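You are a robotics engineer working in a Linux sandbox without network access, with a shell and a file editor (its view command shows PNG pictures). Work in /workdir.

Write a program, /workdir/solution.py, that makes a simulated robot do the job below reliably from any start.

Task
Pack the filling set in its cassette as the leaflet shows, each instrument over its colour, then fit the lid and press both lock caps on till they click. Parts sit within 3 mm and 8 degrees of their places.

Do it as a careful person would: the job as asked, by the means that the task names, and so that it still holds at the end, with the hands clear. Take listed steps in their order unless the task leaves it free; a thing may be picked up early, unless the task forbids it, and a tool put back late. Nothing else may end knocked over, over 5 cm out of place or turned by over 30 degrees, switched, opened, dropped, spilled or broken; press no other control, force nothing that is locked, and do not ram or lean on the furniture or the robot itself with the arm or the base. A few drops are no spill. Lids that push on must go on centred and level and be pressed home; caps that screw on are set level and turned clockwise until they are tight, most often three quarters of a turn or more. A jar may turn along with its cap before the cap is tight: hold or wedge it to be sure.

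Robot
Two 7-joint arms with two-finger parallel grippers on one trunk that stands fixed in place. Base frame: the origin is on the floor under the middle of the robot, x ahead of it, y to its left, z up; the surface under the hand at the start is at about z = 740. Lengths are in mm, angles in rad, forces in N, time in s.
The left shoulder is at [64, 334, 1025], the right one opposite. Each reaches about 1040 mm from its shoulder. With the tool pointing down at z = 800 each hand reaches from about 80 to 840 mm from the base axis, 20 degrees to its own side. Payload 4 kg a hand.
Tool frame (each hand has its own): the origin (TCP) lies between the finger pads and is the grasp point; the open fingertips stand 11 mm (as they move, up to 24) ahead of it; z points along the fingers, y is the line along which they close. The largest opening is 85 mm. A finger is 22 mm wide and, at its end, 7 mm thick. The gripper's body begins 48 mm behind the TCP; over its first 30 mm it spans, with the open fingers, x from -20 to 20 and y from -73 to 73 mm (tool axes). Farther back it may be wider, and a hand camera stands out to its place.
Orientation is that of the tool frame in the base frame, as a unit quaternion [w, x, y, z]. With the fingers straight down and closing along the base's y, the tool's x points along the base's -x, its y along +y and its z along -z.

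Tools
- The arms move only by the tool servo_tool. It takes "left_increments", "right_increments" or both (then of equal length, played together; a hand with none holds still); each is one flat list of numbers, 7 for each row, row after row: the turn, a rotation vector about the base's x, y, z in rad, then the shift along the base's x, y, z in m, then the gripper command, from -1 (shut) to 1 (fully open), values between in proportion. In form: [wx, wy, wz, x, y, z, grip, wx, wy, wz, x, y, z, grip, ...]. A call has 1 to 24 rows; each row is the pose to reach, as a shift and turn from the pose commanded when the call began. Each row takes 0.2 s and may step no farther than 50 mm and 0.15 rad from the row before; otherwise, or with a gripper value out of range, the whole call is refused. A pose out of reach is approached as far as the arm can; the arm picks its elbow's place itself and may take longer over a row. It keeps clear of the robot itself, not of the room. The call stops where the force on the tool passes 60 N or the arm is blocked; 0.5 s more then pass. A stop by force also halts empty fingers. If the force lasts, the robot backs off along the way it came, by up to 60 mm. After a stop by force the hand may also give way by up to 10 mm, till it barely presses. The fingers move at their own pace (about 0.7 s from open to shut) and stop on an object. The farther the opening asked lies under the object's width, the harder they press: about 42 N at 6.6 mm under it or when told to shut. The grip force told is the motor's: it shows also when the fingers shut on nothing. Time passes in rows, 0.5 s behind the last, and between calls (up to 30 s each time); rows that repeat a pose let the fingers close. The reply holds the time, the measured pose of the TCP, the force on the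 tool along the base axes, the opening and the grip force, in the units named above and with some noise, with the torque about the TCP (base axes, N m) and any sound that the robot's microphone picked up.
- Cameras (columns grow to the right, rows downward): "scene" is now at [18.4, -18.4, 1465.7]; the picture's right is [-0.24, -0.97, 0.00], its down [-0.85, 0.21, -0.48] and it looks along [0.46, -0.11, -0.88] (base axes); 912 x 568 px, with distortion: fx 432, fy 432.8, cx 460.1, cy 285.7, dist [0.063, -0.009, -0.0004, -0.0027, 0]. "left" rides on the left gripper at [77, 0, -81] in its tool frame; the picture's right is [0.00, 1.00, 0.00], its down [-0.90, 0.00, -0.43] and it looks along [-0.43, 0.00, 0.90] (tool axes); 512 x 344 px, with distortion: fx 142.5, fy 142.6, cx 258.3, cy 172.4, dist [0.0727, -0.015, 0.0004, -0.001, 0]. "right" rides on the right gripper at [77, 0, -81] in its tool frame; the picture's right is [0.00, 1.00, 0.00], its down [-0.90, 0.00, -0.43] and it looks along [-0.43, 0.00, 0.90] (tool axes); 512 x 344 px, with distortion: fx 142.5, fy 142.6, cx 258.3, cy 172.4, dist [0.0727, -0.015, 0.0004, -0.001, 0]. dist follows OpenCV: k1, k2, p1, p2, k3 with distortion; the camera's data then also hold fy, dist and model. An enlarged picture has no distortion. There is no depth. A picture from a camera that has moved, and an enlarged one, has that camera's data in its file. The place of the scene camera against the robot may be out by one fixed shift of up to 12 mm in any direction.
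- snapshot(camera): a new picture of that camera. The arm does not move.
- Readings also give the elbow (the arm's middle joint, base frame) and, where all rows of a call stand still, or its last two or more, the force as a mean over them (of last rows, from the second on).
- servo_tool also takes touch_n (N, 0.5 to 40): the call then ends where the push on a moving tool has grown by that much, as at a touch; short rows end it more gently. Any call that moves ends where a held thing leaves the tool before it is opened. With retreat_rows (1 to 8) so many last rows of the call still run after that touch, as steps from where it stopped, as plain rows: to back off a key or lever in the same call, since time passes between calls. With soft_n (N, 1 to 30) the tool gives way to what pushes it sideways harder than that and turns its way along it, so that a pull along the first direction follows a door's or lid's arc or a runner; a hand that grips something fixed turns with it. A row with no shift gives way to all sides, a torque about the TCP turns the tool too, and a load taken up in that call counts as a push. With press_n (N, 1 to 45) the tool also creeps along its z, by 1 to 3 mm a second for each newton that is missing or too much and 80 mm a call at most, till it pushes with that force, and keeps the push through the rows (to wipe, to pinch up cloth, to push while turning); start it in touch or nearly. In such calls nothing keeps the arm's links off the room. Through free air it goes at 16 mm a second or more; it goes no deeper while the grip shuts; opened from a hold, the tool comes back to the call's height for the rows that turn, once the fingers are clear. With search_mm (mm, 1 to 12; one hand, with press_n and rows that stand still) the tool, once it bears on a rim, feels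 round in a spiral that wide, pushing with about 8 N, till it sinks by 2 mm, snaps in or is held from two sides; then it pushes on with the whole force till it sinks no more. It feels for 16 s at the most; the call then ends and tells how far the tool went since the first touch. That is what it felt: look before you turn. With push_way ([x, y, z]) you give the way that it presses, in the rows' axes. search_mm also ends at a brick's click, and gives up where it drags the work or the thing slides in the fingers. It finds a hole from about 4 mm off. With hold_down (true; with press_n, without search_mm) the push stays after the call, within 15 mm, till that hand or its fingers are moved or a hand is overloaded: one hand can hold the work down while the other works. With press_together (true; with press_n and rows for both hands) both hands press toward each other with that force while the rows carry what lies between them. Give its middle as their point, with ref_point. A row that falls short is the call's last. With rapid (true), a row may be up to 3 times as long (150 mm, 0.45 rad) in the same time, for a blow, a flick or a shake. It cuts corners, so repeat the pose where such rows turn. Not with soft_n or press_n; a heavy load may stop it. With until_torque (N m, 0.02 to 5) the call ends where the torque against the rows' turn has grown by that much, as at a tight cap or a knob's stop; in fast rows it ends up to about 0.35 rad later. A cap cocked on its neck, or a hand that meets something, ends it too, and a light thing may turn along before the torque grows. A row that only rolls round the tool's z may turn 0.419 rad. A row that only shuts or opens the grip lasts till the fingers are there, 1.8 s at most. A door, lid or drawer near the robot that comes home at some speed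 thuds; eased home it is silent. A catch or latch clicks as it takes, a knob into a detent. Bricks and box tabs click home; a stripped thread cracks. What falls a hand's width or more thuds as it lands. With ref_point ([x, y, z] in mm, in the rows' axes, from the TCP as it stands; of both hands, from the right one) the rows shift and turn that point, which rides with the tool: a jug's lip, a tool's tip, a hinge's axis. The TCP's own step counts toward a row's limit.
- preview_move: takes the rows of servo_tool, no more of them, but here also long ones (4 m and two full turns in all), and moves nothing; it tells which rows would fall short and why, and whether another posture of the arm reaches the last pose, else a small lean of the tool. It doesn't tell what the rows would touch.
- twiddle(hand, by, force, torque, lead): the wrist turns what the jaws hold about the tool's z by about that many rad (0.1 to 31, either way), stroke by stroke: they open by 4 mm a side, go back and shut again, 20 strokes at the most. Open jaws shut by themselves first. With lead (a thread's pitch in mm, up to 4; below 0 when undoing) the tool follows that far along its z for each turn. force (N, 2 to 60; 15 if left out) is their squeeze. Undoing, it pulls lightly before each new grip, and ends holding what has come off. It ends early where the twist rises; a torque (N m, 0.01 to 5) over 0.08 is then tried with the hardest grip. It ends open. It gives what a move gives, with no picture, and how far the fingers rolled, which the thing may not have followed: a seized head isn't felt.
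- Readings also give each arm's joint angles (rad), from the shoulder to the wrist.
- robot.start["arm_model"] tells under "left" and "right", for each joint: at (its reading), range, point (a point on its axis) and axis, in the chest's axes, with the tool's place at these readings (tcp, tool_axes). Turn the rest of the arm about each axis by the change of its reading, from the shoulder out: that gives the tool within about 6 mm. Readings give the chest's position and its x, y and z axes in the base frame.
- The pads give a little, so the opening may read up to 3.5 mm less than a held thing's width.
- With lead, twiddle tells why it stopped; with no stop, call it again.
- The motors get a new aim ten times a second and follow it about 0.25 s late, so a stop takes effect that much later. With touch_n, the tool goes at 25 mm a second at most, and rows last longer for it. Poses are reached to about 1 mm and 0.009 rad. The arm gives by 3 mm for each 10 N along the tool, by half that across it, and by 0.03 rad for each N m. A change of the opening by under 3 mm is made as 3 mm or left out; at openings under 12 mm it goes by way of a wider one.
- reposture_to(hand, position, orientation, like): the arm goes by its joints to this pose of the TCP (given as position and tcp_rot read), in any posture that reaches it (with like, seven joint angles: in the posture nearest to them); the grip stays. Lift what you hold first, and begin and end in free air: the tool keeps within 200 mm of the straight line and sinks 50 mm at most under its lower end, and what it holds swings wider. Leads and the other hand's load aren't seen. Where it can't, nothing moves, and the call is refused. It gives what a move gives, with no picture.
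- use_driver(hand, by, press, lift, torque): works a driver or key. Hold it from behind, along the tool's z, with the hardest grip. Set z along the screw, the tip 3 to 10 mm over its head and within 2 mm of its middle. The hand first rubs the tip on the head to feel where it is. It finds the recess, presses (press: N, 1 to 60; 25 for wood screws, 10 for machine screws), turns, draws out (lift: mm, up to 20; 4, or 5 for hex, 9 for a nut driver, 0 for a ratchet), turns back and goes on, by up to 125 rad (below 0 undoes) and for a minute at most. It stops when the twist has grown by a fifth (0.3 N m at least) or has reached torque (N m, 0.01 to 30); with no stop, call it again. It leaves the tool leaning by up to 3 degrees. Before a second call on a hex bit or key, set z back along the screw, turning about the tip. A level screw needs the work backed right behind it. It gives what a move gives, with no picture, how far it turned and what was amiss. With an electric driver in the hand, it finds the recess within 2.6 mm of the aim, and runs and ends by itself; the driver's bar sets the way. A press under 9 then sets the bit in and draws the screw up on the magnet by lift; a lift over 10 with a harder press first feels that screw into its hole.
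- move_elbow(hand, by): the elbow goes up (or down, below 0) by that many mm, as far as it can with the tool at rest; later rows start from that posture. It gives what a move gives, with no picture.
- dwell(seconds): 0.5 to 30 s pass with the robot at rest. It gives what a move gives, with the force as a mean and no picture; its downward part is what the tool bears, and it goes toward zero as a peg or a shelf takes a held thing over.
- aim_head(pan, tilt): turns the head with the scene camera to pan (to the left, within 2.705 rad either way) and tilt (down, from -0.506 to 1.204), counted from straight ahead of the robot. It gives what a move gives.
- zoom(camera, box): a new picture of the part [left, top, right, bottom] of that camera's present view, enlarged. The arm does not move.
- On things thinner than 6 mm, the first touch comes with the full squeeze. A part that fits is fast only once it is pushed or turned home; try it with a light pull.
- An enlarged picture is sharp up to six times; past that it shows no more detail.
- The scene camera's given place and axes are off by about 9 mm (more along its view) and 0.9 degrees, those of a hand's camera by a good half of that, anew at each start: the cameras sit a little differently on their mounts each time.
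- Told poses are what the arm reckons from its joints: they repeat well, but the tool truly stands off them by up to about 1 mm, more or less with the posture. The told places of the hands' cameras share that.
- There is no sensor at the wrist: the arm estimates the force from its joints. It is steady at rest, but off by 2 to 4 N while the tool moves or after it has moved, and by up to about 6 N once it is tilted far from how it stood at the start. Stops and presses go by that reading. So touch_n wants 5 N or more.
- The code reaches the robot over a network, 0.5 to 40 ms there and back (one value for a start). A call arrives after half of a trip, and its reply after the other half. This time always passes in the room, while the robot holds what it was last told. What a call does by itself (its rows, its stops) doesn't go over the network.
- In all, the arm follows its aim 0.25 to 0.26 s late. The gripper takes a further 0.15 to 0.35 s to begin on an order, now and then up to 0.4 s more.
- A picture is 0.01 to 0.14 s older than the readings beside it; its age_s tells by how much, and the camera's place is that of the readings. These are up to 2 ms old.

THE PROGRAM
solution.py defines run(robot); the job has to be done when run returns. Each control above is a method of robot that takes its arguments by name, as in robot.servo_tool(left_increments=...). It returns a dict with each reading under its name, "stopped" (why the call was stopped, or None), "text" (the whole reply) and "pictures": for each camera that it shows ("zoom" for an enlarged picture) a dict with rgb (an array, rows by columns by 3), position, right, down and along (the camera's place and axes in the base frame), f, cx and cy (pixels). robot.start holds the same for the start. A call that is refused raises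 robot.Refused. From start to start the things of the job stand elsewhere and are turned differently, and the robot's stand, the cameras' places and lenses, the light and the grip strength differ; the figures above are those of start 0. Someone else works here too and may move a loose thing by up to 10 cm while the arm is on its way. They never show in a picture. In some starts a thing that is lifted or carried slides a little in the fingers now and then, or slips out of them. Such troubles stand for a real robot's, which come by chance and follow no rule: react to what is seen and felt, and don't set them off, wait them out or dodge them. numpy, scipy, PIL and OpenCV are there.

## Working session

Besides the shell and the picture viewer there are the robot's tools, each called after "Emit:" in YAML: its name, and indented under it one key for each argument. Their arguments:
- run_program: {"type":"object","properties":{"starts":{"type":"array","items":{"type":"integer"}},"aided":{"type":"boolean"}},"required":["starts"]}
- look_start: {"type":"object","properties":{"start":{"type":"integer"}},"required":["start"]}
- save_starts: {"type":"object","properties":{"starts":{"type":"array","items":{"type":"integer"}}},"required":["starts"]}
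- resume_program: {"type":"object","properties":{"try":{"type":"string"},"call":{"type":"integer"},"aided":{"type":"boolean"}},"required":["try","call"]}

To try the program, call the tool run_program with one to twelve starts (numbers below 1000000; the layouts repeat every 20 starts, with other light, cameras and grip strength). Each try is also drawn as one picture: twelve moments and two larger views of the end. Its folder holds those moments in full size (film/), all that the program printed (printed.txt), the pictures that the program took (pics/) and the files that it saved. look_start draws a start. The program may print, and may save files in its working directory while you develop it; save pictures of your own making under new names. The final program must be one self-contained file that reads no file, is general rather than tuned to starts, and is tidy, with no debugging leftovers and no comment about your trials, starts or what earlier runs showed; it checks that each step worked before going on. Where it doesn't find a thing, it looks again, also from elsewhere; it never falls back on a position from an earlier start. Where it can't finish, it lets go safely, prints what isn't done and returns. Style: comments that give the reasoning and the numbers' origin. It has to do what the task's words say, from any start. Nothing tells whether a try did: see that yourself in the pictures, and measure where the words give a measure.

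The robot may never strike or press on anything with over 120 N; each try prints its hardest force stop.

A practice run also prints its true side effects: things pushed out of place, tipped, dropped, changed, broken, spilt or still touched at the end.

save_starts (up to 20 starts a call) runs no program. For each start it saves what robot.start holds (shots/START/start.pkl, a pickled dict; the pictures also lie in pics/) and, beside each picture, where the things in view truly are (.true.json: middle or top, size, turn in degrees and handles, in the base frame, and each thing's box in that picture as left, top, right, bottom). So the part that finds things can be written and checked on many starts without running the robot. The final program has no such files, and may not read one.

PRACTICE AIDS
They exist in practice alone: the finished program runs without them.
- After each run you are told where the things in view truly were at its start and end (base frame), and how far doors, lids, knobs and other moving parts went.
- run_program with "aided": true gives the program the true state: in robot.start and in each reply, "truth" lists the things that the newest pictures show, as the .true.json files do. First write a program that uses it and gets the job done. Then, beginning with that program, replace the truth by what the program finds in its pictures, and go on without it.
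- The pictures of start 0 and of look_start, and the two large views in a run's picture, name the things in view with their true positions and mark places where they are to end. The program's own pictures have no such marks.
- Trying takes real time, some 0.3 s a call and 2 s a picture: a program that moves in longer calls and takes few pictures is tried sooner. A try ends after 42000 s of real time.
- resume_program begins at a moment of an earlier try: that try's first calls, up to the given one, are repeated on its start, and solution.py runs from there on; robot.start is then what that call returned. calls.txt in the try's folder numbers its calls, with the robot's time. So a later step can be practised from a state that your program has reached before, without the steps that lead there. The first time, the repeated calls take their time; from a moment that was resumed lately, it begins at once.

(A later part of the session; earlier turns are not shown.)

```bash
cd /workdir; sed -e 's/the force on the tool changed by as much as was asked; the commanded pose now lies on the row.s line, as far along as the tool got/TOUCH/' runs/006_start11/printed.txt | cut -c1-230 > /tmp/p.txt; sed -n 1,62p /tmp/p.txt; echo ...; grep -A22 '== card' /tmp/p.txt; grep -B2 -A6 'DOWN' /tmp/p.txt | tail -32; grep -E 'DOWN|==|stopped|RESULT' /tmp/p.txt | cut -c1-200
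```

```text
  left t3.0 to [ 537.5   81.  1030. ] err [ 0.1 -0.6  0.1] F [ 0.   0.4 -1.2] w 85.3 gf 0.0 sw 6 j7 1.044 
  left t5.2 to [ 330.  330. 1000.] err [-0.9  0.1 -0.6] F [ 1.1 -0.6  0. ] w 85.3 gf 0.0 sw 1 j7 1.581 
elbow 0.994404891590986 [-0.01, -0.031, -0.007, 2.051, 0.0, 1.124, 1.578] clock: 6.0
  right t9.0 to [ 470.8 -271.6 1030. ] err [-0.5 -0.6  0.4] F [ 0.1  0.6 -0.8] w 85.3 gf 0.0 sw -22 j7 1.131 
  right t10.3 to [ 330. -330. 1000.] err [ 0.2  0.5 -0.6] F [ 0.4  0.1 -1.4] w 85.3 gf 0.0 sw 1 j7 1.614 
elbow 0.43461884809106055 [-0.878, -0.01, -0.848, 2.026, -0.014, 1.126, 1.606] clock: 11.1
== rack
  right t11.9 to [ 330.3 -329.1  999.4] err [ 0.  -0.1 -0.1] F [ 0.7  0.5 -1.5] w 85.3 gf 0.0 sw 0 j7 1.606 
  right t15.1 to [338.  20. 855.] err [ 0.3 -0.5  0.9] F [-0.7  0.3 -0.4] w 22.1 gf 0.0 sw -25 j7 0.202 
  right t16.6 to [338.  20. 830.] err [-0.4 -0.4 -1. ] F [-0.5  0.6  1.7] w 22.1 gf 0.0 sw -25 j7 0.171 
  right t17.3 to [338.   20.  795.5] err [0.2 0.8 0.8] F [-0.5  0.7 -0.8] w 22.1 gf 0.0 sw -24 j7 0.138 
  right t18.0 to [338.   20.  795.5] err [ 0.2 -0.6 -0.8] F [ 0.5  0.1 -0.7] w 22.1 gf 0.0 sw -24 j7 0.138 
  right t18.8 to [338.   20.  795.5] err [-0.1  0.4  0.1] F [ 0.5 -0.7 -1.7] w 22.1 gf 0.1 sw -24 j7 0.138 
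  right t19.5 to [338.   20.  795.5] err [-0.4 -0.1  0. ] F [ 0.3 -0.5 -1.7] w 22.1 gf 0.0 sw -24 j7 0.127 
  right t20.5 to [338.   20.  783.5] err [ 0.  -0.2  0.1] F [-0.1  1.1  0.6] w 22.1 gf 0.0 sw -24 j7 0.115 
  right t21.6 to [338.   19.8 783.6] err [0.  0.1 0. ] F [-0.1  1.9 -0.5] w 11.7 gf 31.6 sw -24 j7 0.113 
  right t22.9 to [338.   20.  828.5] err [0.5 0.2 0.2] F [ 1.3  0.5 -1.5] w 11.7 gf 31.7 sw -26 j7 0.162 
  right t25.8 to [459. -77. 831.] err [ 0.2  0.1 -0.3] F [-0.3  1.4 -2.3] w 11.7 gf 32.1 sw -10 j7 -0.738 
HELD 11.7 11.7 [459.3 -76.7 797.2] 0.1 [([460.0, -77.0, 806.0], -90.0, 1), ([288.0, 20.0, 759.0], 0.0, 0)]
  right t26.7 to [459. -77. 800.] err [ 0.1 -0.1  0.3] F [-0.4  1.5 -0.1] w 11.7 gf 31.5 sw -10 j7 -0.754 
  right t28.4 to [459. -77. 785.] err [-0.3  0.   1.8] F [-0.5 -0.8  3.4] w 11.7 gf 32.2 sw -10 j7 -0.759 
DOWN [-0.5 -0.1  0.8]
  right t30.0 to [458.7 -77.  786.8] err [-0.1  0.   0. ] F [0.  0.1 0.1] w 16.4 gf 0.0 sw -9 j7 -0.761 
  right t31.1 to [458.8 -76.8 836.8] err [ 0.7  0.1 -1.5] F [ 1.3  1.1 -2.1] w 16.4 gf 0.0 sw -10 j7 -0.737 
RESULT rack [([-15.0, -42.0, 12.0], -90.0, 0, [753.0, 772.0]), ([-186.0, 55.0, 9.0], 0.0, 0, [750.0, 769.0])]
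== rack
  right t31.9 to [459.5 -76.7 850. ] err [-1.  -0.1  0.1] F [-1.4  0.2 -1.5] w 16.4 gf 0.1 sw -9 j7 -0.73 
  right t34.8 to [288.  20. 855.] err [ 0.1 -0.4 -0.7] F [ 1.8 -0.8 -1.2] w 22.4 gf 0.0 sw -23 j7 0.11 
  right t35.5 to [288.  20. 830.] err [0.4 0.4 0.3] F [-0.7  0.   0.6] w 22.4 gf 0.0 sw -23 j7 0.073 
  right t36.3 to [288.   20.  795.5] err [-0.2 -0.4 -0.3] F [ 0.  -0.9 -0.3] w 22.4 gf 0.1 sw -22 j7 0.023 
  right t37.0 to [288.   20.  795.5] err [-0.1  0.4  0. ] F [-0.3 -1.2 -1.4] w 22.4 gf 0.1 sw -22 j7 0.021 
  right t37.7 to [288.   20.  795.5] err [-0.1  0.3 -0.1] F [-0.2 -1.2 -1.5] w 22.4 gf 0.0 sw -22 j7 0.021 
  right t38.7 to [288.   20.  783.5] err [ 0.2 -0.4  0.7] F [-0.5 -0.5  0.6] w 22.4 gf 0.0 sw -22 j7 0.016 
  right t39.9 to [288.2  19.6 784.2] err [0.1 0.  0.1] F [-0.5 -0.2  0.4] w 11.7 gf 31.8 sw -22 j7 0.014 
  right t41.0 to [288.   20.  828.5] err [ 0.4 -0.1 -0.3] F [ 0.3  0.6 -3.3] w 11.7 gf 32.3 sw -23 j7 0.072 
  right t43.9 to [459.   7. 831.] err [ 0.   0.  -0.2] F [-1.2  0.6 -1.6] w 11.7 gf 31.9 sw -9 j7 -0.829 
HELD 11.7 11.7 [458.9   7.  797.3] 0.3 [([459.0, -77.0, 762.0], -90.0, 0), ([460.0, 7.0, 806.0], -90.0, 2)]
  right t44.9 to [459.   7. 800.] err [-0.5  0.4  0.1] F [-0.2 -0.4 -0.3] w 11.7 gf 31.5 sw -10 j7 -0.86 
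  right t45.6 to [459.   7. 800.] err [-0.4  0.2  0. ] F [-0.2 -0.3 -0.3] w 11.7 gf 31.2 sw -10 j7 -0.859 
  right t46.3 to [459.   7. 800.] err [ 0.5 -1.1 -0.1] F [ 0.   0.6 -0.3] w 11.7 gf 31.3 sw -10 j7 -0.864 
  right t47.0 to [459.   7. 800.] err [-0.1  0.7  0.2] F [-0.4 -0.5 -1.3] w 11.7 gf 31.5 sw -10 j7 -0.859 
  right t49.0 to [459.   7. 785.] err [-0.6  0.   4.3] F [-0.8 -0.1 -0.9] w 11.7 gf 31.9 sw -10 j7 -0.859 ["stopped in row 6 (right hand): TOUCH"]
DOWN [-0.4  0.3  3.3]
  right t50.4 to [458.4   7.  789.3] err [0.1 0.1 0.1] F [ 0.   0.1 -1.1] w 16.4 gf 0.0 sw -10 j7 -0.852 
  right t51.5 to [458.6   6.7 839.4] err [ 0.5 -0.2 -0.2] F [-0.2  1.6 -1.9] w 16.4 gf 0.0 sw -10 j7 -0.834 
RESULT rack [([-15.0, -42.0, 12.0], -90.0, 0, [753.0, 772.0]), ([-15.0, 42.0, 12.0], -90.0, 0, [753.0, 772.0])]
== red handled
  right t52.3 to [459.1   6.5 850. ] err [-0.2  0.   0.1] F [-2.   2.  -1.1] w 16.4 gf 0.1 sw -10 j7 -0.829 
  right t55.8 to [ 368.3 -291.   855. ] err [0.3 0.4 0.1] F [ 0.5  2.5 -1.4] w 19.5 gf 0.0 sw -29 j7 1.019 
  right t56.5 to [ 368.3 -291.   830. ] err [-0.5  0.3  0.1] F [-0.2  0.8 -0.8] w 19.5 gf 0.0 sw -29 j7 0.991 
  right t57.3 to [ 368.3 -291.   794.7] err [ 0.1 -0.6 -0.3] F [ 0.4  0.3 -1.1] w 19.5 gf 0.1 sw -29 j7 0.965 
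  right t58.0 to [ 368.3 -291.   794.7] err [0.3 0.3 0.3] F [ 1.   1.1 -1.3] w 19.5 gf 0.0 sw -29 j7 0.967 
  right t58.7 to [ 368.3 -291.   794.7] err [0.4 0.2 0.5] F [ 0.9  1.4 -1.2] w 19.5 gf 0.0 sw -29 j7 0.965 
  right t59.5 to [ 368.3 -291.   794.7] err [-0.6 -0.8 -0.7] F [ 1.9  1.5 -1.7] w 19.5 gf 0.0 sw -29 j7 0.956 
  right t60.4 to [ 368.3 -291.   782.7] err [-0.3  0.3  0. ] F [-0.1  0.2 -1.1] w 19.5 gf 0.1 sw -29 j7 0.953 
  right t61.5 to [ 368.  -290.7  782.7] err [ 0.   0.  -0.4] F [-0.3  0.8 -0.9] w 9.9 gf 31.7 sw -29 j7 0.953 
  right t62.7 to [ 368.3 -291.   827.7] err [0.4 0.3 1.2] F [ 1.  -0.4 -1.5] w 9.9 gf 31.2 sw -29 j7 1.0 
  right t64.5 to [406.3 -48.5 830.2] err [-0.1  0.  -0.8] F [ 0.   0.8 -1.7] w 9.9 gf 31.8 sw -33 j7 0.658 
HELD 9.9 9.9 [398.8 -48.4 809.2] -0.1 [([399.0, -49.0, 810.0], -90.0, 1)]
  right t65.5 to [406.3 -48.5 799.2] err [ 0.6 -0.4  0.4] F [-0.2  1.1 -1.4] w 9.9 gf 31.8 sw -33 j7 0.651 
  right t66.2 to [406.3 -48.5 799.2] err [-0.4 -0.3  0.4] F [-0.5  1.5 -1.5] w 9.9 gf 31.6 sw -33 j7 0.661 
  right t66.9 to [406.3 -48.5 799.2] err [-0.3  0.1 -0.8] F [ 0.5  1.1 -1.5] w 9.9 gf 32.0 sw -33 j7 0.654 
...
== card
  right t169.5 to [518.6 -35.2 850. ] err [-0.4 -0.3 -0.3] F [-0.4  1.1 -1.4] w 13.3 gf 0.0 sw -27 j7 0.627 
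  right t171.2 to [ 291. -100.  855.] err [ 0.2 -0.2  0. ] F [ 1.5  1.9 -0.2] w 13.3 gf 0.1 sw -17 j7 0.328 
  right t171.9 to [ 291. -100.  830.] err [-0.4  0.2  0.1] F [0.3 0.3 0.1] w 13.3 gf 0.1 sw -18 j7 0.279 
  right t172.7 to [ 291.  -100.   804.3] err [0.4 0.2 0.3] F [ 0.6  0.2 -1.2] w 13.3 gf 0.1 sw -17 j7 0.204 
  right t173.7 to [ 291.  -100.   804.3] err [ 0.2  0.  -0.5] F [ 0.6  0.7 -1.6] w 13.3 gf 0.1 sw -17 j7 0.215 
  right t174.4 to [ 291.  -100.   804.3] err [0.  0.1 0.5] F [ 0.5  1.  -1. ] w 13.3 gf 0.1 sw -17 j7 0.215 
  right t175.2 to [ 291.  -100.   804.3] err [-0.2  0.2 -0.6] F [-0.6  1.6 -1.6] w 13.3 gf 0.0 sw -17 j7 0.194 
  right t176.2 to [ 291.  -100.   792.3] err [-0.1 -0.7  0.2] F [ 0.5 -0.3  0.3] w 13.3 gf 0.1 sw -17 j7 0.183 
  right t177.3 to [ 290.9 -100.7  792.5] err [0. 0. 0.] F [ 0.5 -0.4  0.3] w 1.6 gf 24.9 sw -17 j7 0.183 
  right t178.4 to [ 291.  -100.   837.3] err [0.4 0.2 0.4] F [-0.5 -0.4 -2.2] w 1.6 gf 24.8 sw -18 j7 0.297 
  right t180.1 to [551.  -40.5 839.8] err [ 0.1  0.3 -0.8] F [-0.2  0.2 -0.8] w 1.6 gf 24.2 sw -28 j7 0.693 
HELD 1.6 1.6 [551.  -40.2 796.7] 0.2 [([551.0, -40.0, 808.0], -90.0, 0)]
  right t181.1 to [551.  -40.5 808.8] err [-0.9 -0.2 -0.1] F [ 0.3 -0.4 -1.3] w 1.6 gf 25.4 sw -27 j7 0.665 
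  right t181.8 to [551.  -40.5 808.8] err [ 1.2 -0.2  1. ] F [-0.5 -1.4 -1.1] w 1.6 gf 25.2 sw -27 j7 0.675 
  right t182.5 to [551.  -40.5 808.8] err [-0.7 -0.2  0.1] F [ 0.6 -0.6 -1. ] w 1.6 gf 24.9 sw -27 j7 0.674 
  right t183.2 to [551.  -40.5 808.8] err [ 0.3  0.7 -0.5] F [ 0.1 -0.6 -1.3] w 1.6 gf 24.7 sw -27 j7 0.667 
  right t184.7 to [551.  -40.5 796.8] err [ 0.1 -0.   6.5] F [-0.1  0.   0. ] w 1.6 gf 25.0 sw -27 j7 0.675 ["stopped in row 4 (right hand): TOUCH"]
DOWN [0.  0.3 8.5]
  right t186.1 to [551.1 -40.5 803.3] err [0. 0. 0.] F [ 0.1  0.1 -0.3] w 6.5 gf 0.0 sw -27 j7 0.675 
  right t187.3 to [551.2 -40.9 853.3] err [-0.2 -0.   0.7] F [ 0.8  0.9 -1.9] w 6.5 gf 0.0 sw -27 j7 0.705 
RESULT card [([77.0, -6.0, 19.0], -90.0, 14, [753.0, 785.0])]
== pot
  left t231.5 to [551.2  21.7 850. ] err [-0.1  0.2 -1.2] F [ 0.5  0.6 -0.3] w 43.9 gf 0.0 sw -10 j7 -0.401 
  left t233.2 to [449. 203. 855.] err [-0.3 -0.6  0.4] F [ 1.9 -1.1 -0.9] w 22.1 gf 0.0 sw -6 j7 -0.134 
--
  left t245.6 to [474.  -35.  824.5] err [-0.2 -0.1  0.2] F [ 0.6 -1.2 -3.7] w 12.0 gf 31.4 sw -28 j7 -1.852 
  left t247.5 to [474.  -35.  809.5] err [-0.3 -0.   3.9] F [ 1.1 -0.8 -2. ] w 12.0 gf 31.8 sw -28 j7 -1.845 ["stopped in row 6 (left hand): TOUCH"]
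DOWN [-0.2 -0.   2.9]
  left t249.1 to [473.7 -35.  813.4] err [0.1 0.2 0. ] F [ 1.1 -0.1 -0.6] w 15.6 gf 0.1 sw -28 j7 -1.843 
  left t250.2 to [473.6 -34.7 863.4] err [0.8 0.  0.6] F [ 0.5 -1.5 -0.7] w 15.6 gf 0.0 sw -28 j7 -1.88 
RESULT lid [([0.0, -1.0, 43.0], 90.0, 1, [780.0, 806.0])]
== cap
  left t251.0 to [474.4 -34.7 864. ] err [ 0.   0.1 -0.5] F [ 0.5 -1.4 -0.3] w 15.6 gf 0.0 sw -28 j7 -1.88 
  left t255.8 to [311.3 140.  856.1] err [-0.2 -0.4 -0.1] F [ 1.1 -0.4  0.1] w 28.3 gf 0.0 sw 1 j7 0.538 
--
  left t268.5 to [ 474.  -146.   823.9] err [-0.8  0.4  0. ] F [-0.9 -0.9 -1.7] w 17.9 gf 32.2 sw 5 j7 0.693 
  left t270.1 to [ 474.  -146.   808.9] err [0.3 0.  8. ] F [-0.2  0.2 -0.2] w 17.9 gf 31.8 sw 4 j7 0.689 ["stopped in row 5 (left hand): TOUCH"]
DOWN [0.3 0.  7. ]
  left t273.6 to [ 474.3 -146.   816.9] err [  0.   -1.8 -10.2] F [-10.2  11.8  39.9] w 17.9 gf 32.3 sw 5 j7 0.688 ['heard: snap']
PRESSED [ 0.4 -2.  -3.2]
  left t274.3 to [ 474.3 -147.7  818.7] err [  0.1  -0.1 -11.9] F [-4.8  4.1 21.9] w 17.9 gf 31.4 sw 5 j7 0.688 
  left t276.1 to [ 474.4 -147.8  806.8] err [0.1 0.  0.1] F [ 0.3 -0.4 -0.7] w 22.1 gf 0.0 sw 5 j7 0.686 
  left t277.2 to [ 474.4 -147.6  856.9] err [ -0.3   1.8 -15.6] F [ 0.9 -1.  -1. ] w 22.1 gf 0.0 sw 5 j7 0.686 
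RESULT cap [([-186.0, 270.0, 7.0], -90.0, 0, [750.0, 765.0]), ([1.0, -111.0, 40.0], -90.0, 0, [783.0, 798.0])]
--
  left t290.2 to [474.   76.  823.9] err [-0.7 -0.1 -0.2] F [ 2.  -2.  -1.3] w 17.9 gf 32.2 sw 3 j7 0.974 
  left t291.9 to [474.   76.  808.9] err [0.4 0.4 4.1] F [ 2.1 -1.4 -0.6] w 17.9 gf 31.8 sw 4 j7 0.988 ["stopped in row 5 (left hand): TOUCH"]
DOWN [0.2 0.2 3.1]
  left t295.4 to [474.4  76.4 813. ] err [ 0.4 -1.9 -6.3] F [-8.1  5.1 39.3] w 17.9 gf 31.7 sw 4 j7 0.979 
PRESSED [ 0.8 -1.7 -3.2]
  left t296.1 to [474.8  74.6 818.7] err [ -0.   -0.1 -11.9] F [-0.7 -0.3 17.7] w 17.9 gf 31.8 sw 4 j7 0.979 
  left t298.1 to [474.8  74.5 806.8] err [-0.2  0.   0.1] F [ 2.4 -1.2 -0.5] w 22.1 gf 0.1 sw 4 j7 0.979 
  left t299.2 to [474.6  74.9 856.9] err [-0.5  2.2 -9.5] F [ 1.3 -2.   0.6] w 22.1 gf 0.1 sw 4 j7 0.981 
RESULT cap [([1.0, 110.0, 42.0], -83.0, 0, [785.0, 800.0]), ([1.0, -111.0, 40.0], -90.0, 0, [783.0, 798.0])]
== rack
DOWN [-0.5 -0.1  0.8]
RESULT rack [([-15.0, -42.0, 12.0], -90.0, 0, [753.0, 772.0]), ([-186.0, 55.0, 9.0], 0.0, 0, [750.0, 769.0])]
== rack
  right t49.0 to [459.   7. 785.] err [-0.6  0.   4.3] F [-0.8 -0.1 -0.9] w 11.7 gf 31.9 sw -10 j7 -0.859 ["stopped in row 6 (right hand): TOUCH"]
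DOWN [-0.4  0.3  3.3]
RESULT rack [([-15.0, -42.0, 12.0], -90.0, 0, [753.0, 772.0]), ([-15.0, 42.0, 12.0], -90.0, 0, [753.0, 772.0])]
== red handled
DOWN [0.1 0.4 0.3]
RESULT red handled [([-75.0, -13.0, 16.0], -90.0, 0, [761.0, 770.0])]
== orange handled
  right t88.0 to [423.  -48.  785.5] err [-0.3  0.   2. ] F [-1.  -0.6  1.4] w 9.1 gf 32.0 sw -25 j7 0.379 ["stopped in row 6 (right hand): TOUCH"]
DOWN [-0.3  0.1  1. ]
RESULT orange handled [([-51.0, -12.0, 16.0], -90.0, 0, [761.0, 770.0])]
== yellow handled
  right t108.6 to [447.  -47.5 785.5] err [ 0.2 -0.4  1.7] F [-0.8  1.2  0.2] w 9.1 gf 31.8 sw -25 j7 0.431 ["stopped in row 6 (right hand): TOUCH"]
DOWN [ 0.3 -0.5  0.7]
RESULT yellow handled [([-28.0, -13.0, 16.0], -90.0, 0, [761.0, 770.0])]
== green handled
  right t127.8 to [471.  -35.  785.5] err [0.4 0.2 2.3] F [-0.4  0.2  1.1] w 9.1 gf 32.0 sw -25 j7 0.496 ["stopped in row 5 (right hand): TOUCH"]
DOWN [0.3 0.2 1.3]
RESULT green handled [([-3.0, 1.0, 16.0], -90.0, 0, [761.0, 770.0])]
== blue handled
DOWN [ 0.1 -0.7  0.7]
RESULT blue handled [([21.0, 0.0, 16.0], -90.0, 0, [761.0, 770.0])]
== purple handled
DOWN [-0.5 -0.7  0.4]
RESULT purple handled [([45.0, 0.0, 16.0], -90.0, 0, [761.0, 770.0])]
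== card
  right t184.7 to [551.  -40.5 796.8] err [ 0.1 -0.   6.5] F [-0.1  0.   0. ] w 1.6 gf 25.0 sw -27 j7 0.675 ["stopped in row 4 (right hand): TOUCH"]
DOWN [0.  0.3 8.5]
RESULT card [([77.0, -6.0, 19.0], -90.0, 14, [753.0, 785.0])]
== pot
DOWN [ 0.1 -0.1 -0.1]
RESULT pot [([77.0, -64.0, 15.0], 0.0, 0, [753.0, 777.0])]
== bur holder
  left t228.2 to [551.   21.  781.2] err [-0.5 -0.1  4.6] F [ 0.5 -1.  -0.1] w 40.0 gf 31.5 sw -10 j7 -0.384 ["stopped in row 6 (left hand): TOUCH"]
DOWN [-0.6 -0.   3.6]
RESULT bur holder [([77.0, 56.0, 15.0], -90.0, 0, [753.0, 778.0])]
== lid
  left t247.5 to [474.  -35.  809.5] err [-0.3 -0.   3.9] F [ 1.1 -0.8 -2. ] w 12.0 gf 31.8 sw -28 j7 -1.845 ["stopped in row 6 (left hand): TOUCH"]
DOWN [-0.2 -0.   2.9]
RESULT lid [([0.0, -1.0, 43.0], 90.0, 1, [780.0, 806.0])]
== cap
  left t270.1 to [ 474.  -146.   808.9] err [0.3 0.  8. ] F [-0.2  0.2 -0.2] w 17.9 gf 31.8 sw 4 j7 0.689 ["stopped in row 5 (left hand): TOUCH"]
DOWN [0.3 0.  7. ]
RESULT cap [([-186.0, 270.0, 7.0], -90.0, 0, [750.0, 765.0]), ([1.0, -111.0, 40.0], -90.0, 0, [783.0, 798.0])]
== cap
  left t291.9 to [474.   76.  808.9] err [0.4 0.4 4.1] F [ 2.1 -1.4 -0.6] w 17.9 gf 31.8 sw 4 j7 0.988 ["stopped in row 5 (left hand): TOUCH"]
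DOWN [0.2 0.2 3.1]
RESULT cap [([1.0, 110.0, 42.0], -83.0, 0, [785.0, 800.0]), ([1.0, -111.0, 40.0], -90.0, 0, [783.0, 798.0])]
```

View /workdir/runs/006_start11/film.png

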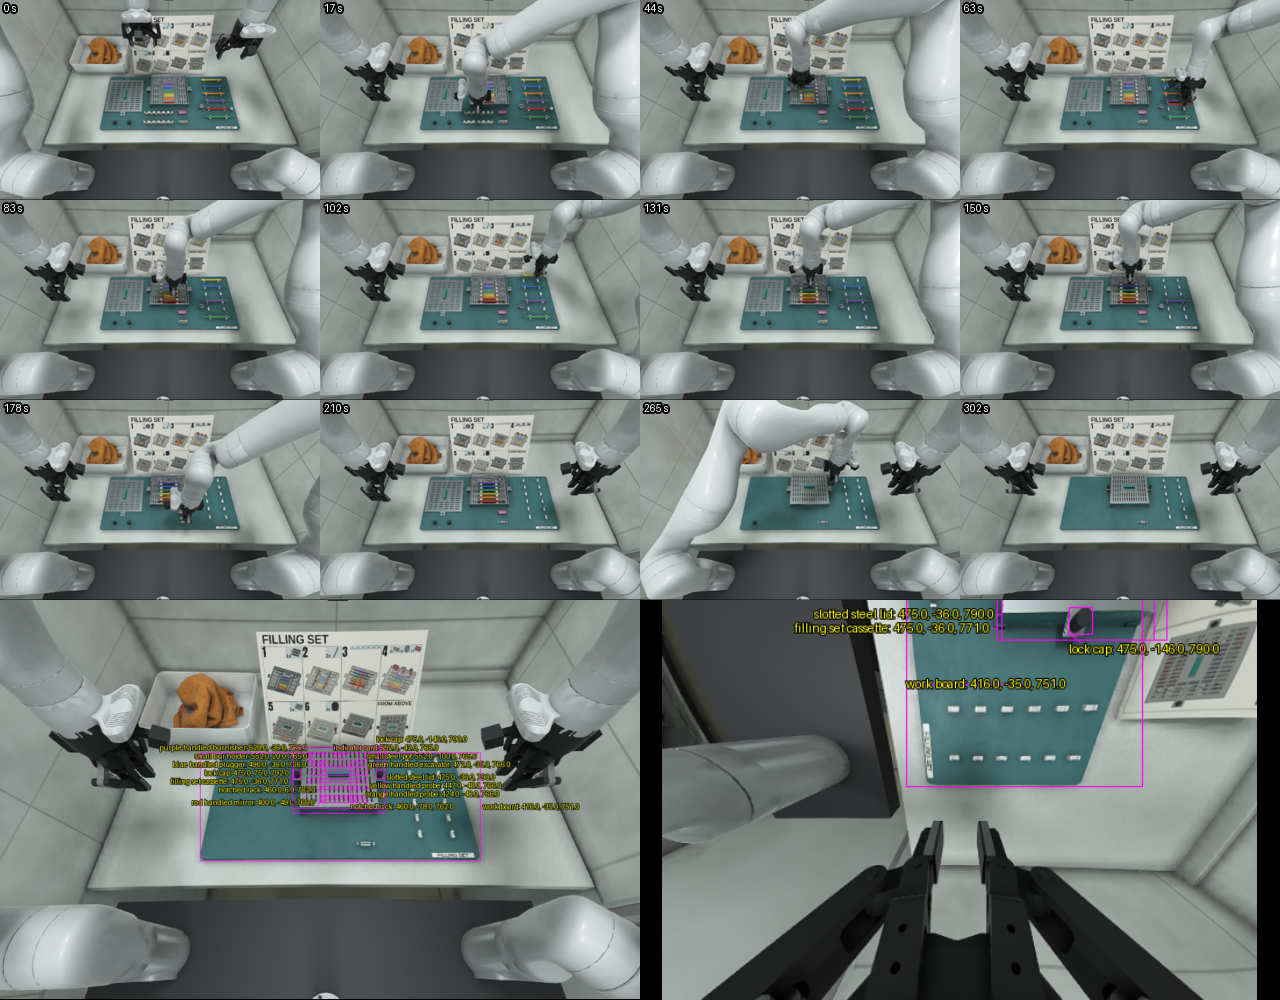

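```bash
cd /workdir && ls -la . dev runs shots | head -100 && cat dev/aided.py
```

```text
.:
total 64
drwxr-xr-x  7 agent agent 4096 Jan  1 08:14 .
drwxr-xr-x 22 root  root  4096 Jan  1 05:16 ..
drwxr-xr-x  2 agent agent 4096 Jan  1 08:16 dev
drwxr-xr-x  2 agent agent 4096 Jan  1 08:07 pics
drwxr-xr-x  7 agent agent 4096 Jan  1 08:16 runs
drwxr-xr-x 22 agent agent 4096 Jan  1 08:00 shots
-rw-r--r--  1 agent agent 6855 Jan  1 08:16 solution.py
drwxr-xr-x  3 agent agent 4096 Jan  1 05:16 start0
-rw-r--r--  1 agent agent  801 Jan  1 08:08 t1.py
-rw-r--r--  1 agent agent 2051 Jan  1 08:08 t2.py
-rw-r--r--  1 agent agent 1028 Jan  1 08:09 t3.py
-rw-r--r--  1 agent agent 1927 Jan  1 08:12 t4.py
-rw-r--r--  1 agent agent  782 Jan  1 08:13 t5.py
-rw-r--r--  1 agent agent 1332 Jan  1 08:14 t6.py
-rw-r--r--  1 agent agent 1088 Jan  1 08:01 t_true.py

dev:
total 48
drwxr-xr-x 2 agent agent 4096 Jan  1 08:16 .
drwxr-xr-x 7 agent agent 4096 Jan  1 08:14 ..
-rw-r--r-- 1 agent agent 6855 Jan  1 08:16 aided.py
-rw-r--r-- 1 agent agent  912 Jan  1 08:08 ba.pkl
-rw-r--r-- 1 agent agent 1717 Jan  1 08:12 ba5.pkl
-rw-r--r-- 1 agent agent 3536 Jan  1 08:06 base.py
-rw-r--r-- 1 agent agent  301 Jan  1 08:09 cal11.py
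-rw-r--r-- 1 agent agent  228 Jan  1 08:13 cal5.py
-rw-r--r-- 1 agent agent 4438 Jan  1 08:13 meas.py
-rw-r--r-- 1 agent agent  620 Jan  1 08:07 mont.py

runs:
total 28
drwxr-xr-x 7 agent agent 4096 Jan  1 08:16 .
drwxr-xr-x 7 agent agent 4096 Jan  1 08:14 ..
drwxr-xr-x 4 agent agent 4096 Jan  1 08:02 002_start11
drwxr-xr-x 4 agent agent 4096 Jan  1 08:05 003_start11
drwxr-xr-x 4 agent agent 4096 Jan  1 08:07 004_start11
drwxr-xr-x 4 agent agent 4096 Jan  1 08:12 005_start11
drwxr-xr-x 4 agent agent 4096 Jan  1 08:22 006_start11

shots:
total 88
drwxr-xr-x 22 agent agent 4096 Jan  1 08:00 .
drwxr-xr-x  7 agent agent 4096 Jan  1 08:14 ..
drwxr-xr-x  3 agent agent 4096 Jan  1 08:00 0
drwxr-xr-x  3 agent agent 4096 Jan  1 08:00 1
drwxr-xr-x  3 agent agent 4096 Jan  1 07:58 10
drwxr-xr-x  3 agent agent 4096 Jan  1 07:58 11
drwxr-xr-x  3 agent agent 4096 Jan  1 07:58 12
drwxr-xr-x  3 agent agent 4096 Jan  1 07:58 13
drwxr-xr-x  3 agent agent 4096 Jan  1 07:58 14
drwxr-xr-x  3 agent agent 4096 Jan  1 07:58 15
drwxr-xr-x  3 agent agent 4096 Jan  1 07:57 16
drwxr-xr-x  3 agent agent 4096 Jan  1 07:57 17
drwxr-xr-x  3 agent agent 4096 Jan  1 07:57 18
drwxr-xr-x  3 agent agent 4096 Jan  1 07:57 19
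drwxr-xr-x  3 agent agent 4096 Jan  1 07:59 2
drwxr-xr-x  3 agent agent 4096 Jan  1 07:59 3
drwxr-xr-x  3 agent agent 4096 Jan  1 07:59 4
drwxr-xr-x  3 agent agent 4096 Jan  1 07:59 5
drwxr-xr-x  3 agent agent 4096 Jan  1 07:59 6
drwxr-xr-x  3 agent agent 4096 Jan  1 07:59 7
drwxr-xr-x  3 agent agent 4096 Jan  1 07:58 8
drwxr-xr-x  3 agent agent 4096 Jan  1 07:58 9
import numpy as np, cv2, pickle
from scipy.spatial.transform import Rotation
X,Y,Z=np.eye(3)
def turn(axis,deg): 
    T=np.eye(4); T[:3,:3]=Rotation.from_rotvec(np.radians(deg)*np.asarray(axis,float)).as_matrix(); return T
def shift(*v):
    T=np.eye(4); T[:3,3]=np.ravel(v); return T
DOWN=turn(Y,180)
def wrap(a): return (a+180)%360-180
def tip(w): return np.sqrt(57.5**2-(w/2-5.6)**2)-33
def twist(T):
    q=Rotation.from_matrix((T@DOWN.T)[:3,:3]).as_quat(); return np.degrees(2*np.arctan2(q[2],q[3]))
class Arm:
    def __init__(s,robot,side):
        s.r=robot; s.side=side; s.read(robot.start); s.want=85
        m=robot.start['arm_model'][side]
        s.sh=np.array(robot.start['chest position'])+[*m['point'][0][:2],0]
        s.sign=-np.sign(m['axis'][6][2])*-1
    def read(s,o):
        s.o=o; q=o[s.side+'_tcp_rot']; s.T=np.eye(4); s.T[:3,:3]=Rotation.from_quat([*q[1:],q[0]]).as_matrix(); s.T[:3,3]=o[s.side+'_position']
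        s.w=o[s.side+'_width']; s.F=np.array(o[s.side+'_wrist_force']); s.j=o[s.side+'_joint angles']
    def az(s,T):
        w=T[:3,3]-309.5*T[:3,2]-s.sh; return np.degrees(np.arctan2(w[1],w[0]))
    def swivel(s):
        w=s.T[:3,3]-309.5*s.T[:3,2]-s.sh; w/=np.linalg.norm(w); e=np.array(s.o[s.side+'_elbow'])-s.sh
        l=np.cross(Z,w); l/=np.linalg.norm(l); return np.degrees(np.arctan2(e@l,e@np.cross(w,l)))
    def play(s,Ts,w=None,**kw):
        if w is not None: s.want=w
        rows=[]
        for T in Ts: rows+=[*Rotation.from_matrix(T[:3,:3]@s.T[:3,:3].T).as_rotvec(),*((T[:3,3]-s.T[:3,3])/1000),np.clip(s.want/42.5-1,-1,1)]
        o=s.r.servo_tool(**{s.side+'_increments':[float(x) for x in rows]},**kw); s.read(o)
        extra=[l for l in o['text'].split('\n') if not l.startswith(('left','right','chest','head','clock'))]
        print(f"  {s.side} t{o['clock']} to {np.round(Ts[-1][:3,3],1)} err {np.round(s.T[:3,3]-Ts[-1][:3,3],1)} F {s.F} w {s.w} gf {o[s.side+'_grip_force']} sw {s.swivel():.0f} j7 {s.j[6]}",extra or '')
        return o
    def go(s,T,w=None,step=45,**kw):
        a0=twist(s.T); guess=s.az(s.T)+180+s.sign*np.degrees(s.j[6]); a0=guess+wrap(a0-guess)
        mid=s.az(T)+180; a1=mid+wrap(twist(T)-mid)
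        L0=(turn(Z,-a0)@s.T)[:3,:3]; L1=(turn(Z,-a1)@T)[:3,:3]; rv=Rotation.from_matrix(L1@L0.T).as_rotvec()
        d=T[:3,3]-s.T[:3,3]; n=int(np.ceil(max(1,np.linalg.norm(d)/step,(np.radians(abs(a1-a0))+np.linalg.norm(rv))/0.135)))
        Ts=[]; p0=s.T[:3,3].copy()
        for f in np.arange(1,n+1)/n:
            M=np.eye(4); M[:3,:3]=turn(Z,a0+f*(a1-a0))[:3,:3]@Rotation.from_rotvec(rv*f).as_matrix()@L0; M[:3,3]=p0+f*d; Ts.append(M)
        for i in range(0,n,21):
            o=s.play(Ts[i:i+21],w,**kw)
            if o['stopped']: break
        return o
    def settle(s,T):
        for _ in range(3):
            if np.linalg.norm((s.T-T)[:3,3])<0.35: break
            s.go(T)
    def grip(s,w): return s.play([s.T],w)
def find(o,name):
    return [t for t in o['truth'] if name in t['name']]
def run(robot):
    A={h:Arm(robot,h) for h in('left','right')}
    def truth(cam='scene'): return robot.snapshot(camera=cam)
    C=np.array(find(robot.start,'cassette')[0]['centre'])*[1,1,0]+[0,0,750]
    park={'left':shift(330,330,1000)@turn(Z,90)@DOWN,'right':shift(330,-330,1000)@turn(Z,270)@DOWN}
    for h,a in A.items():
        a.go(shift(a.T[0,3],a.T[1,3],1030)@turn(Z,90 if a.sign*a.j[6]<0 else 270)@DOWN); a.go(park[h])
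        a.read(robot.move_elbow(hand=h,by=200)); print('elbow',a.swivel(),a.j,a.o['text'].split('\n')[0])
    def pose(t,z0): return shift(t['centre'][0],t['centre'][1],t['foot_top_z'][0]+z0)@turn(Z,t['yaw'])
    def job(h,name,sel,dyaw,z0,w,tipz,lean,seat,yaws,press=0,short=0,margin=5,rel=4):
        a=A[h]; print('==',name)
        def get(o):
            L=[t for t in find(o,name) if t['foot_top_z'][0]<751 or 'handled' in name and abs(t['centre'][1]-C[1])>100]
            return sorted(L,key=sel)[0] if L else None
        t=get(truth()) or get(robot.start)
        if t is None: print('missing'); return
        if t['tilt']>10: print('tilted'); return
        for k in range(3):
            P=pose(t,z0)@turn(Z,dyaw)
            if 'cap' in name or 'pot' in name: P=shift(P[:3,3])
            if (seat[:3,0]@P[:3,0])<-0.1: P=P@turn(Z,180)
            G=None
            for yw in yaws:
                g=turn(X,0)@lean@turn(Z,yw)@DOWN@shift(0,0,-tip(w)-tipz)
                if all(abs(wrap(twist(M@g)-a.az(M@g)-180))<155 for M in(P,seat)): G=g; break
            if G is None: P=P@turn(Z,180); G=g
            hov=shift(0,0,830-(P@G)[2,3])@P@G
            a.go(shift(0,0,max(0,850-a.T[2,3]))@a.T); a.go(shift(0,0,25)@hov,w+2*margin); a.go(hov)
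            t2=get(truth(h))
            if t2 is None or np.linalg.norm(np.subtract(t2['centre'],t['centre']))<1.5: break
            print('MOVED',t,t2); t=t2
        a.go(shift(0,0,12)@P@G); a.settle(shift(0,0,12)@P@G); a.go(P@G,touch_n=8); a.grip(0); w0=a.w
        a.go(shift(0,0,45)@P@G,step=20)
        a.go(shift(0,0,45)@seat@G)
        o=truth(h); exp=a.T@np.linalg.inv(G); print('HELD',w0,a.w,np.round(exp[:3,3],1),round(twist(exp@DOWN),1),[(t['centre'],t['yaw'],t['tilt']) for t in find(o,name)])
        a.go(shift(0,0,14)@seat@G,step=20); a.settle(shift(0,0,14)@seat@G)
        a.go(shift(0,0,short-1)@seat@G,step=3,touch_n=6)
        print('DOWN',np.round((a.T@np.linalg.inv(G)-seat)[:3,3],1))
        if press:
            a.play([a.T]*15,press_n=press); print('PRESSED',np.round((a.T@np.linalg.inv(G)-seat)[:3,3],1))
            a.go(a.T@shift(0,0,-press*.3))
        a.grip(w+rel); a.go(a.T@shift(0,0,-50),step=20)
        o=truth(h); print('RESULT',name,[(np.subtract(t['centre'],C).tolist(),t['yaw'],t['tilt'],t['foot_top_z']) for t in find(o,name)])
    S=lambda x,y,z,yaw=0: shift(C+[x,y,z])@turn(Z,yaw)
    I=np.eye(4)
    job('right','rack',lambda t:-t['centre'][0],90,0,12,9,I,S(-15,-42,2.5),[180,0])
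    job('right','rack',lambda t:-t['centre'][0],90,0,12,9,I,S(-15,42,2.5),[180,0])
    for i,n in enumerate(['red','orange','yellow','green','blue','purple']):
        single=n in('red','orange','yellow')
        import types
        off={'red':-13.5,'orange':-13,'yellow':-12.5}.get(n,0)
        job('right',n+' handled',lambda t:0,90,4.5,9,-3,turn(Y,20) if n=='red' else I,S(-75+24*i,off,15),[270,90])
    job('right','card',lambda t:0,90,0,2,18,I,S(77,-5.5,2.5),[270,90],short=3,margin=6,rel=3.5)
    job('right','pot',lambda t:0,0,0,22,9,I,S(77,-64,2.5),[180])
    A['right'].go(park['right'])
    job('left','bur holder',lambda t:0,90,0,40,7,I,S(77,56,2.5),[180,0],margin=3)
    job('left','lid',lambda t:0,0,0,12,6,I,S(0,0,30,90),[180,0])
    job('left','cap',lambda t:t['centre'][1],0,0,18,4,I,S(0,-111,31.5),[90],press=40)
    job('left','cap',lambda t:t['centre'][1],0,0,18,4,I,S(0,111,31.5),[90],press=40)
    A['left'].go(park['left'])
    truth()
```

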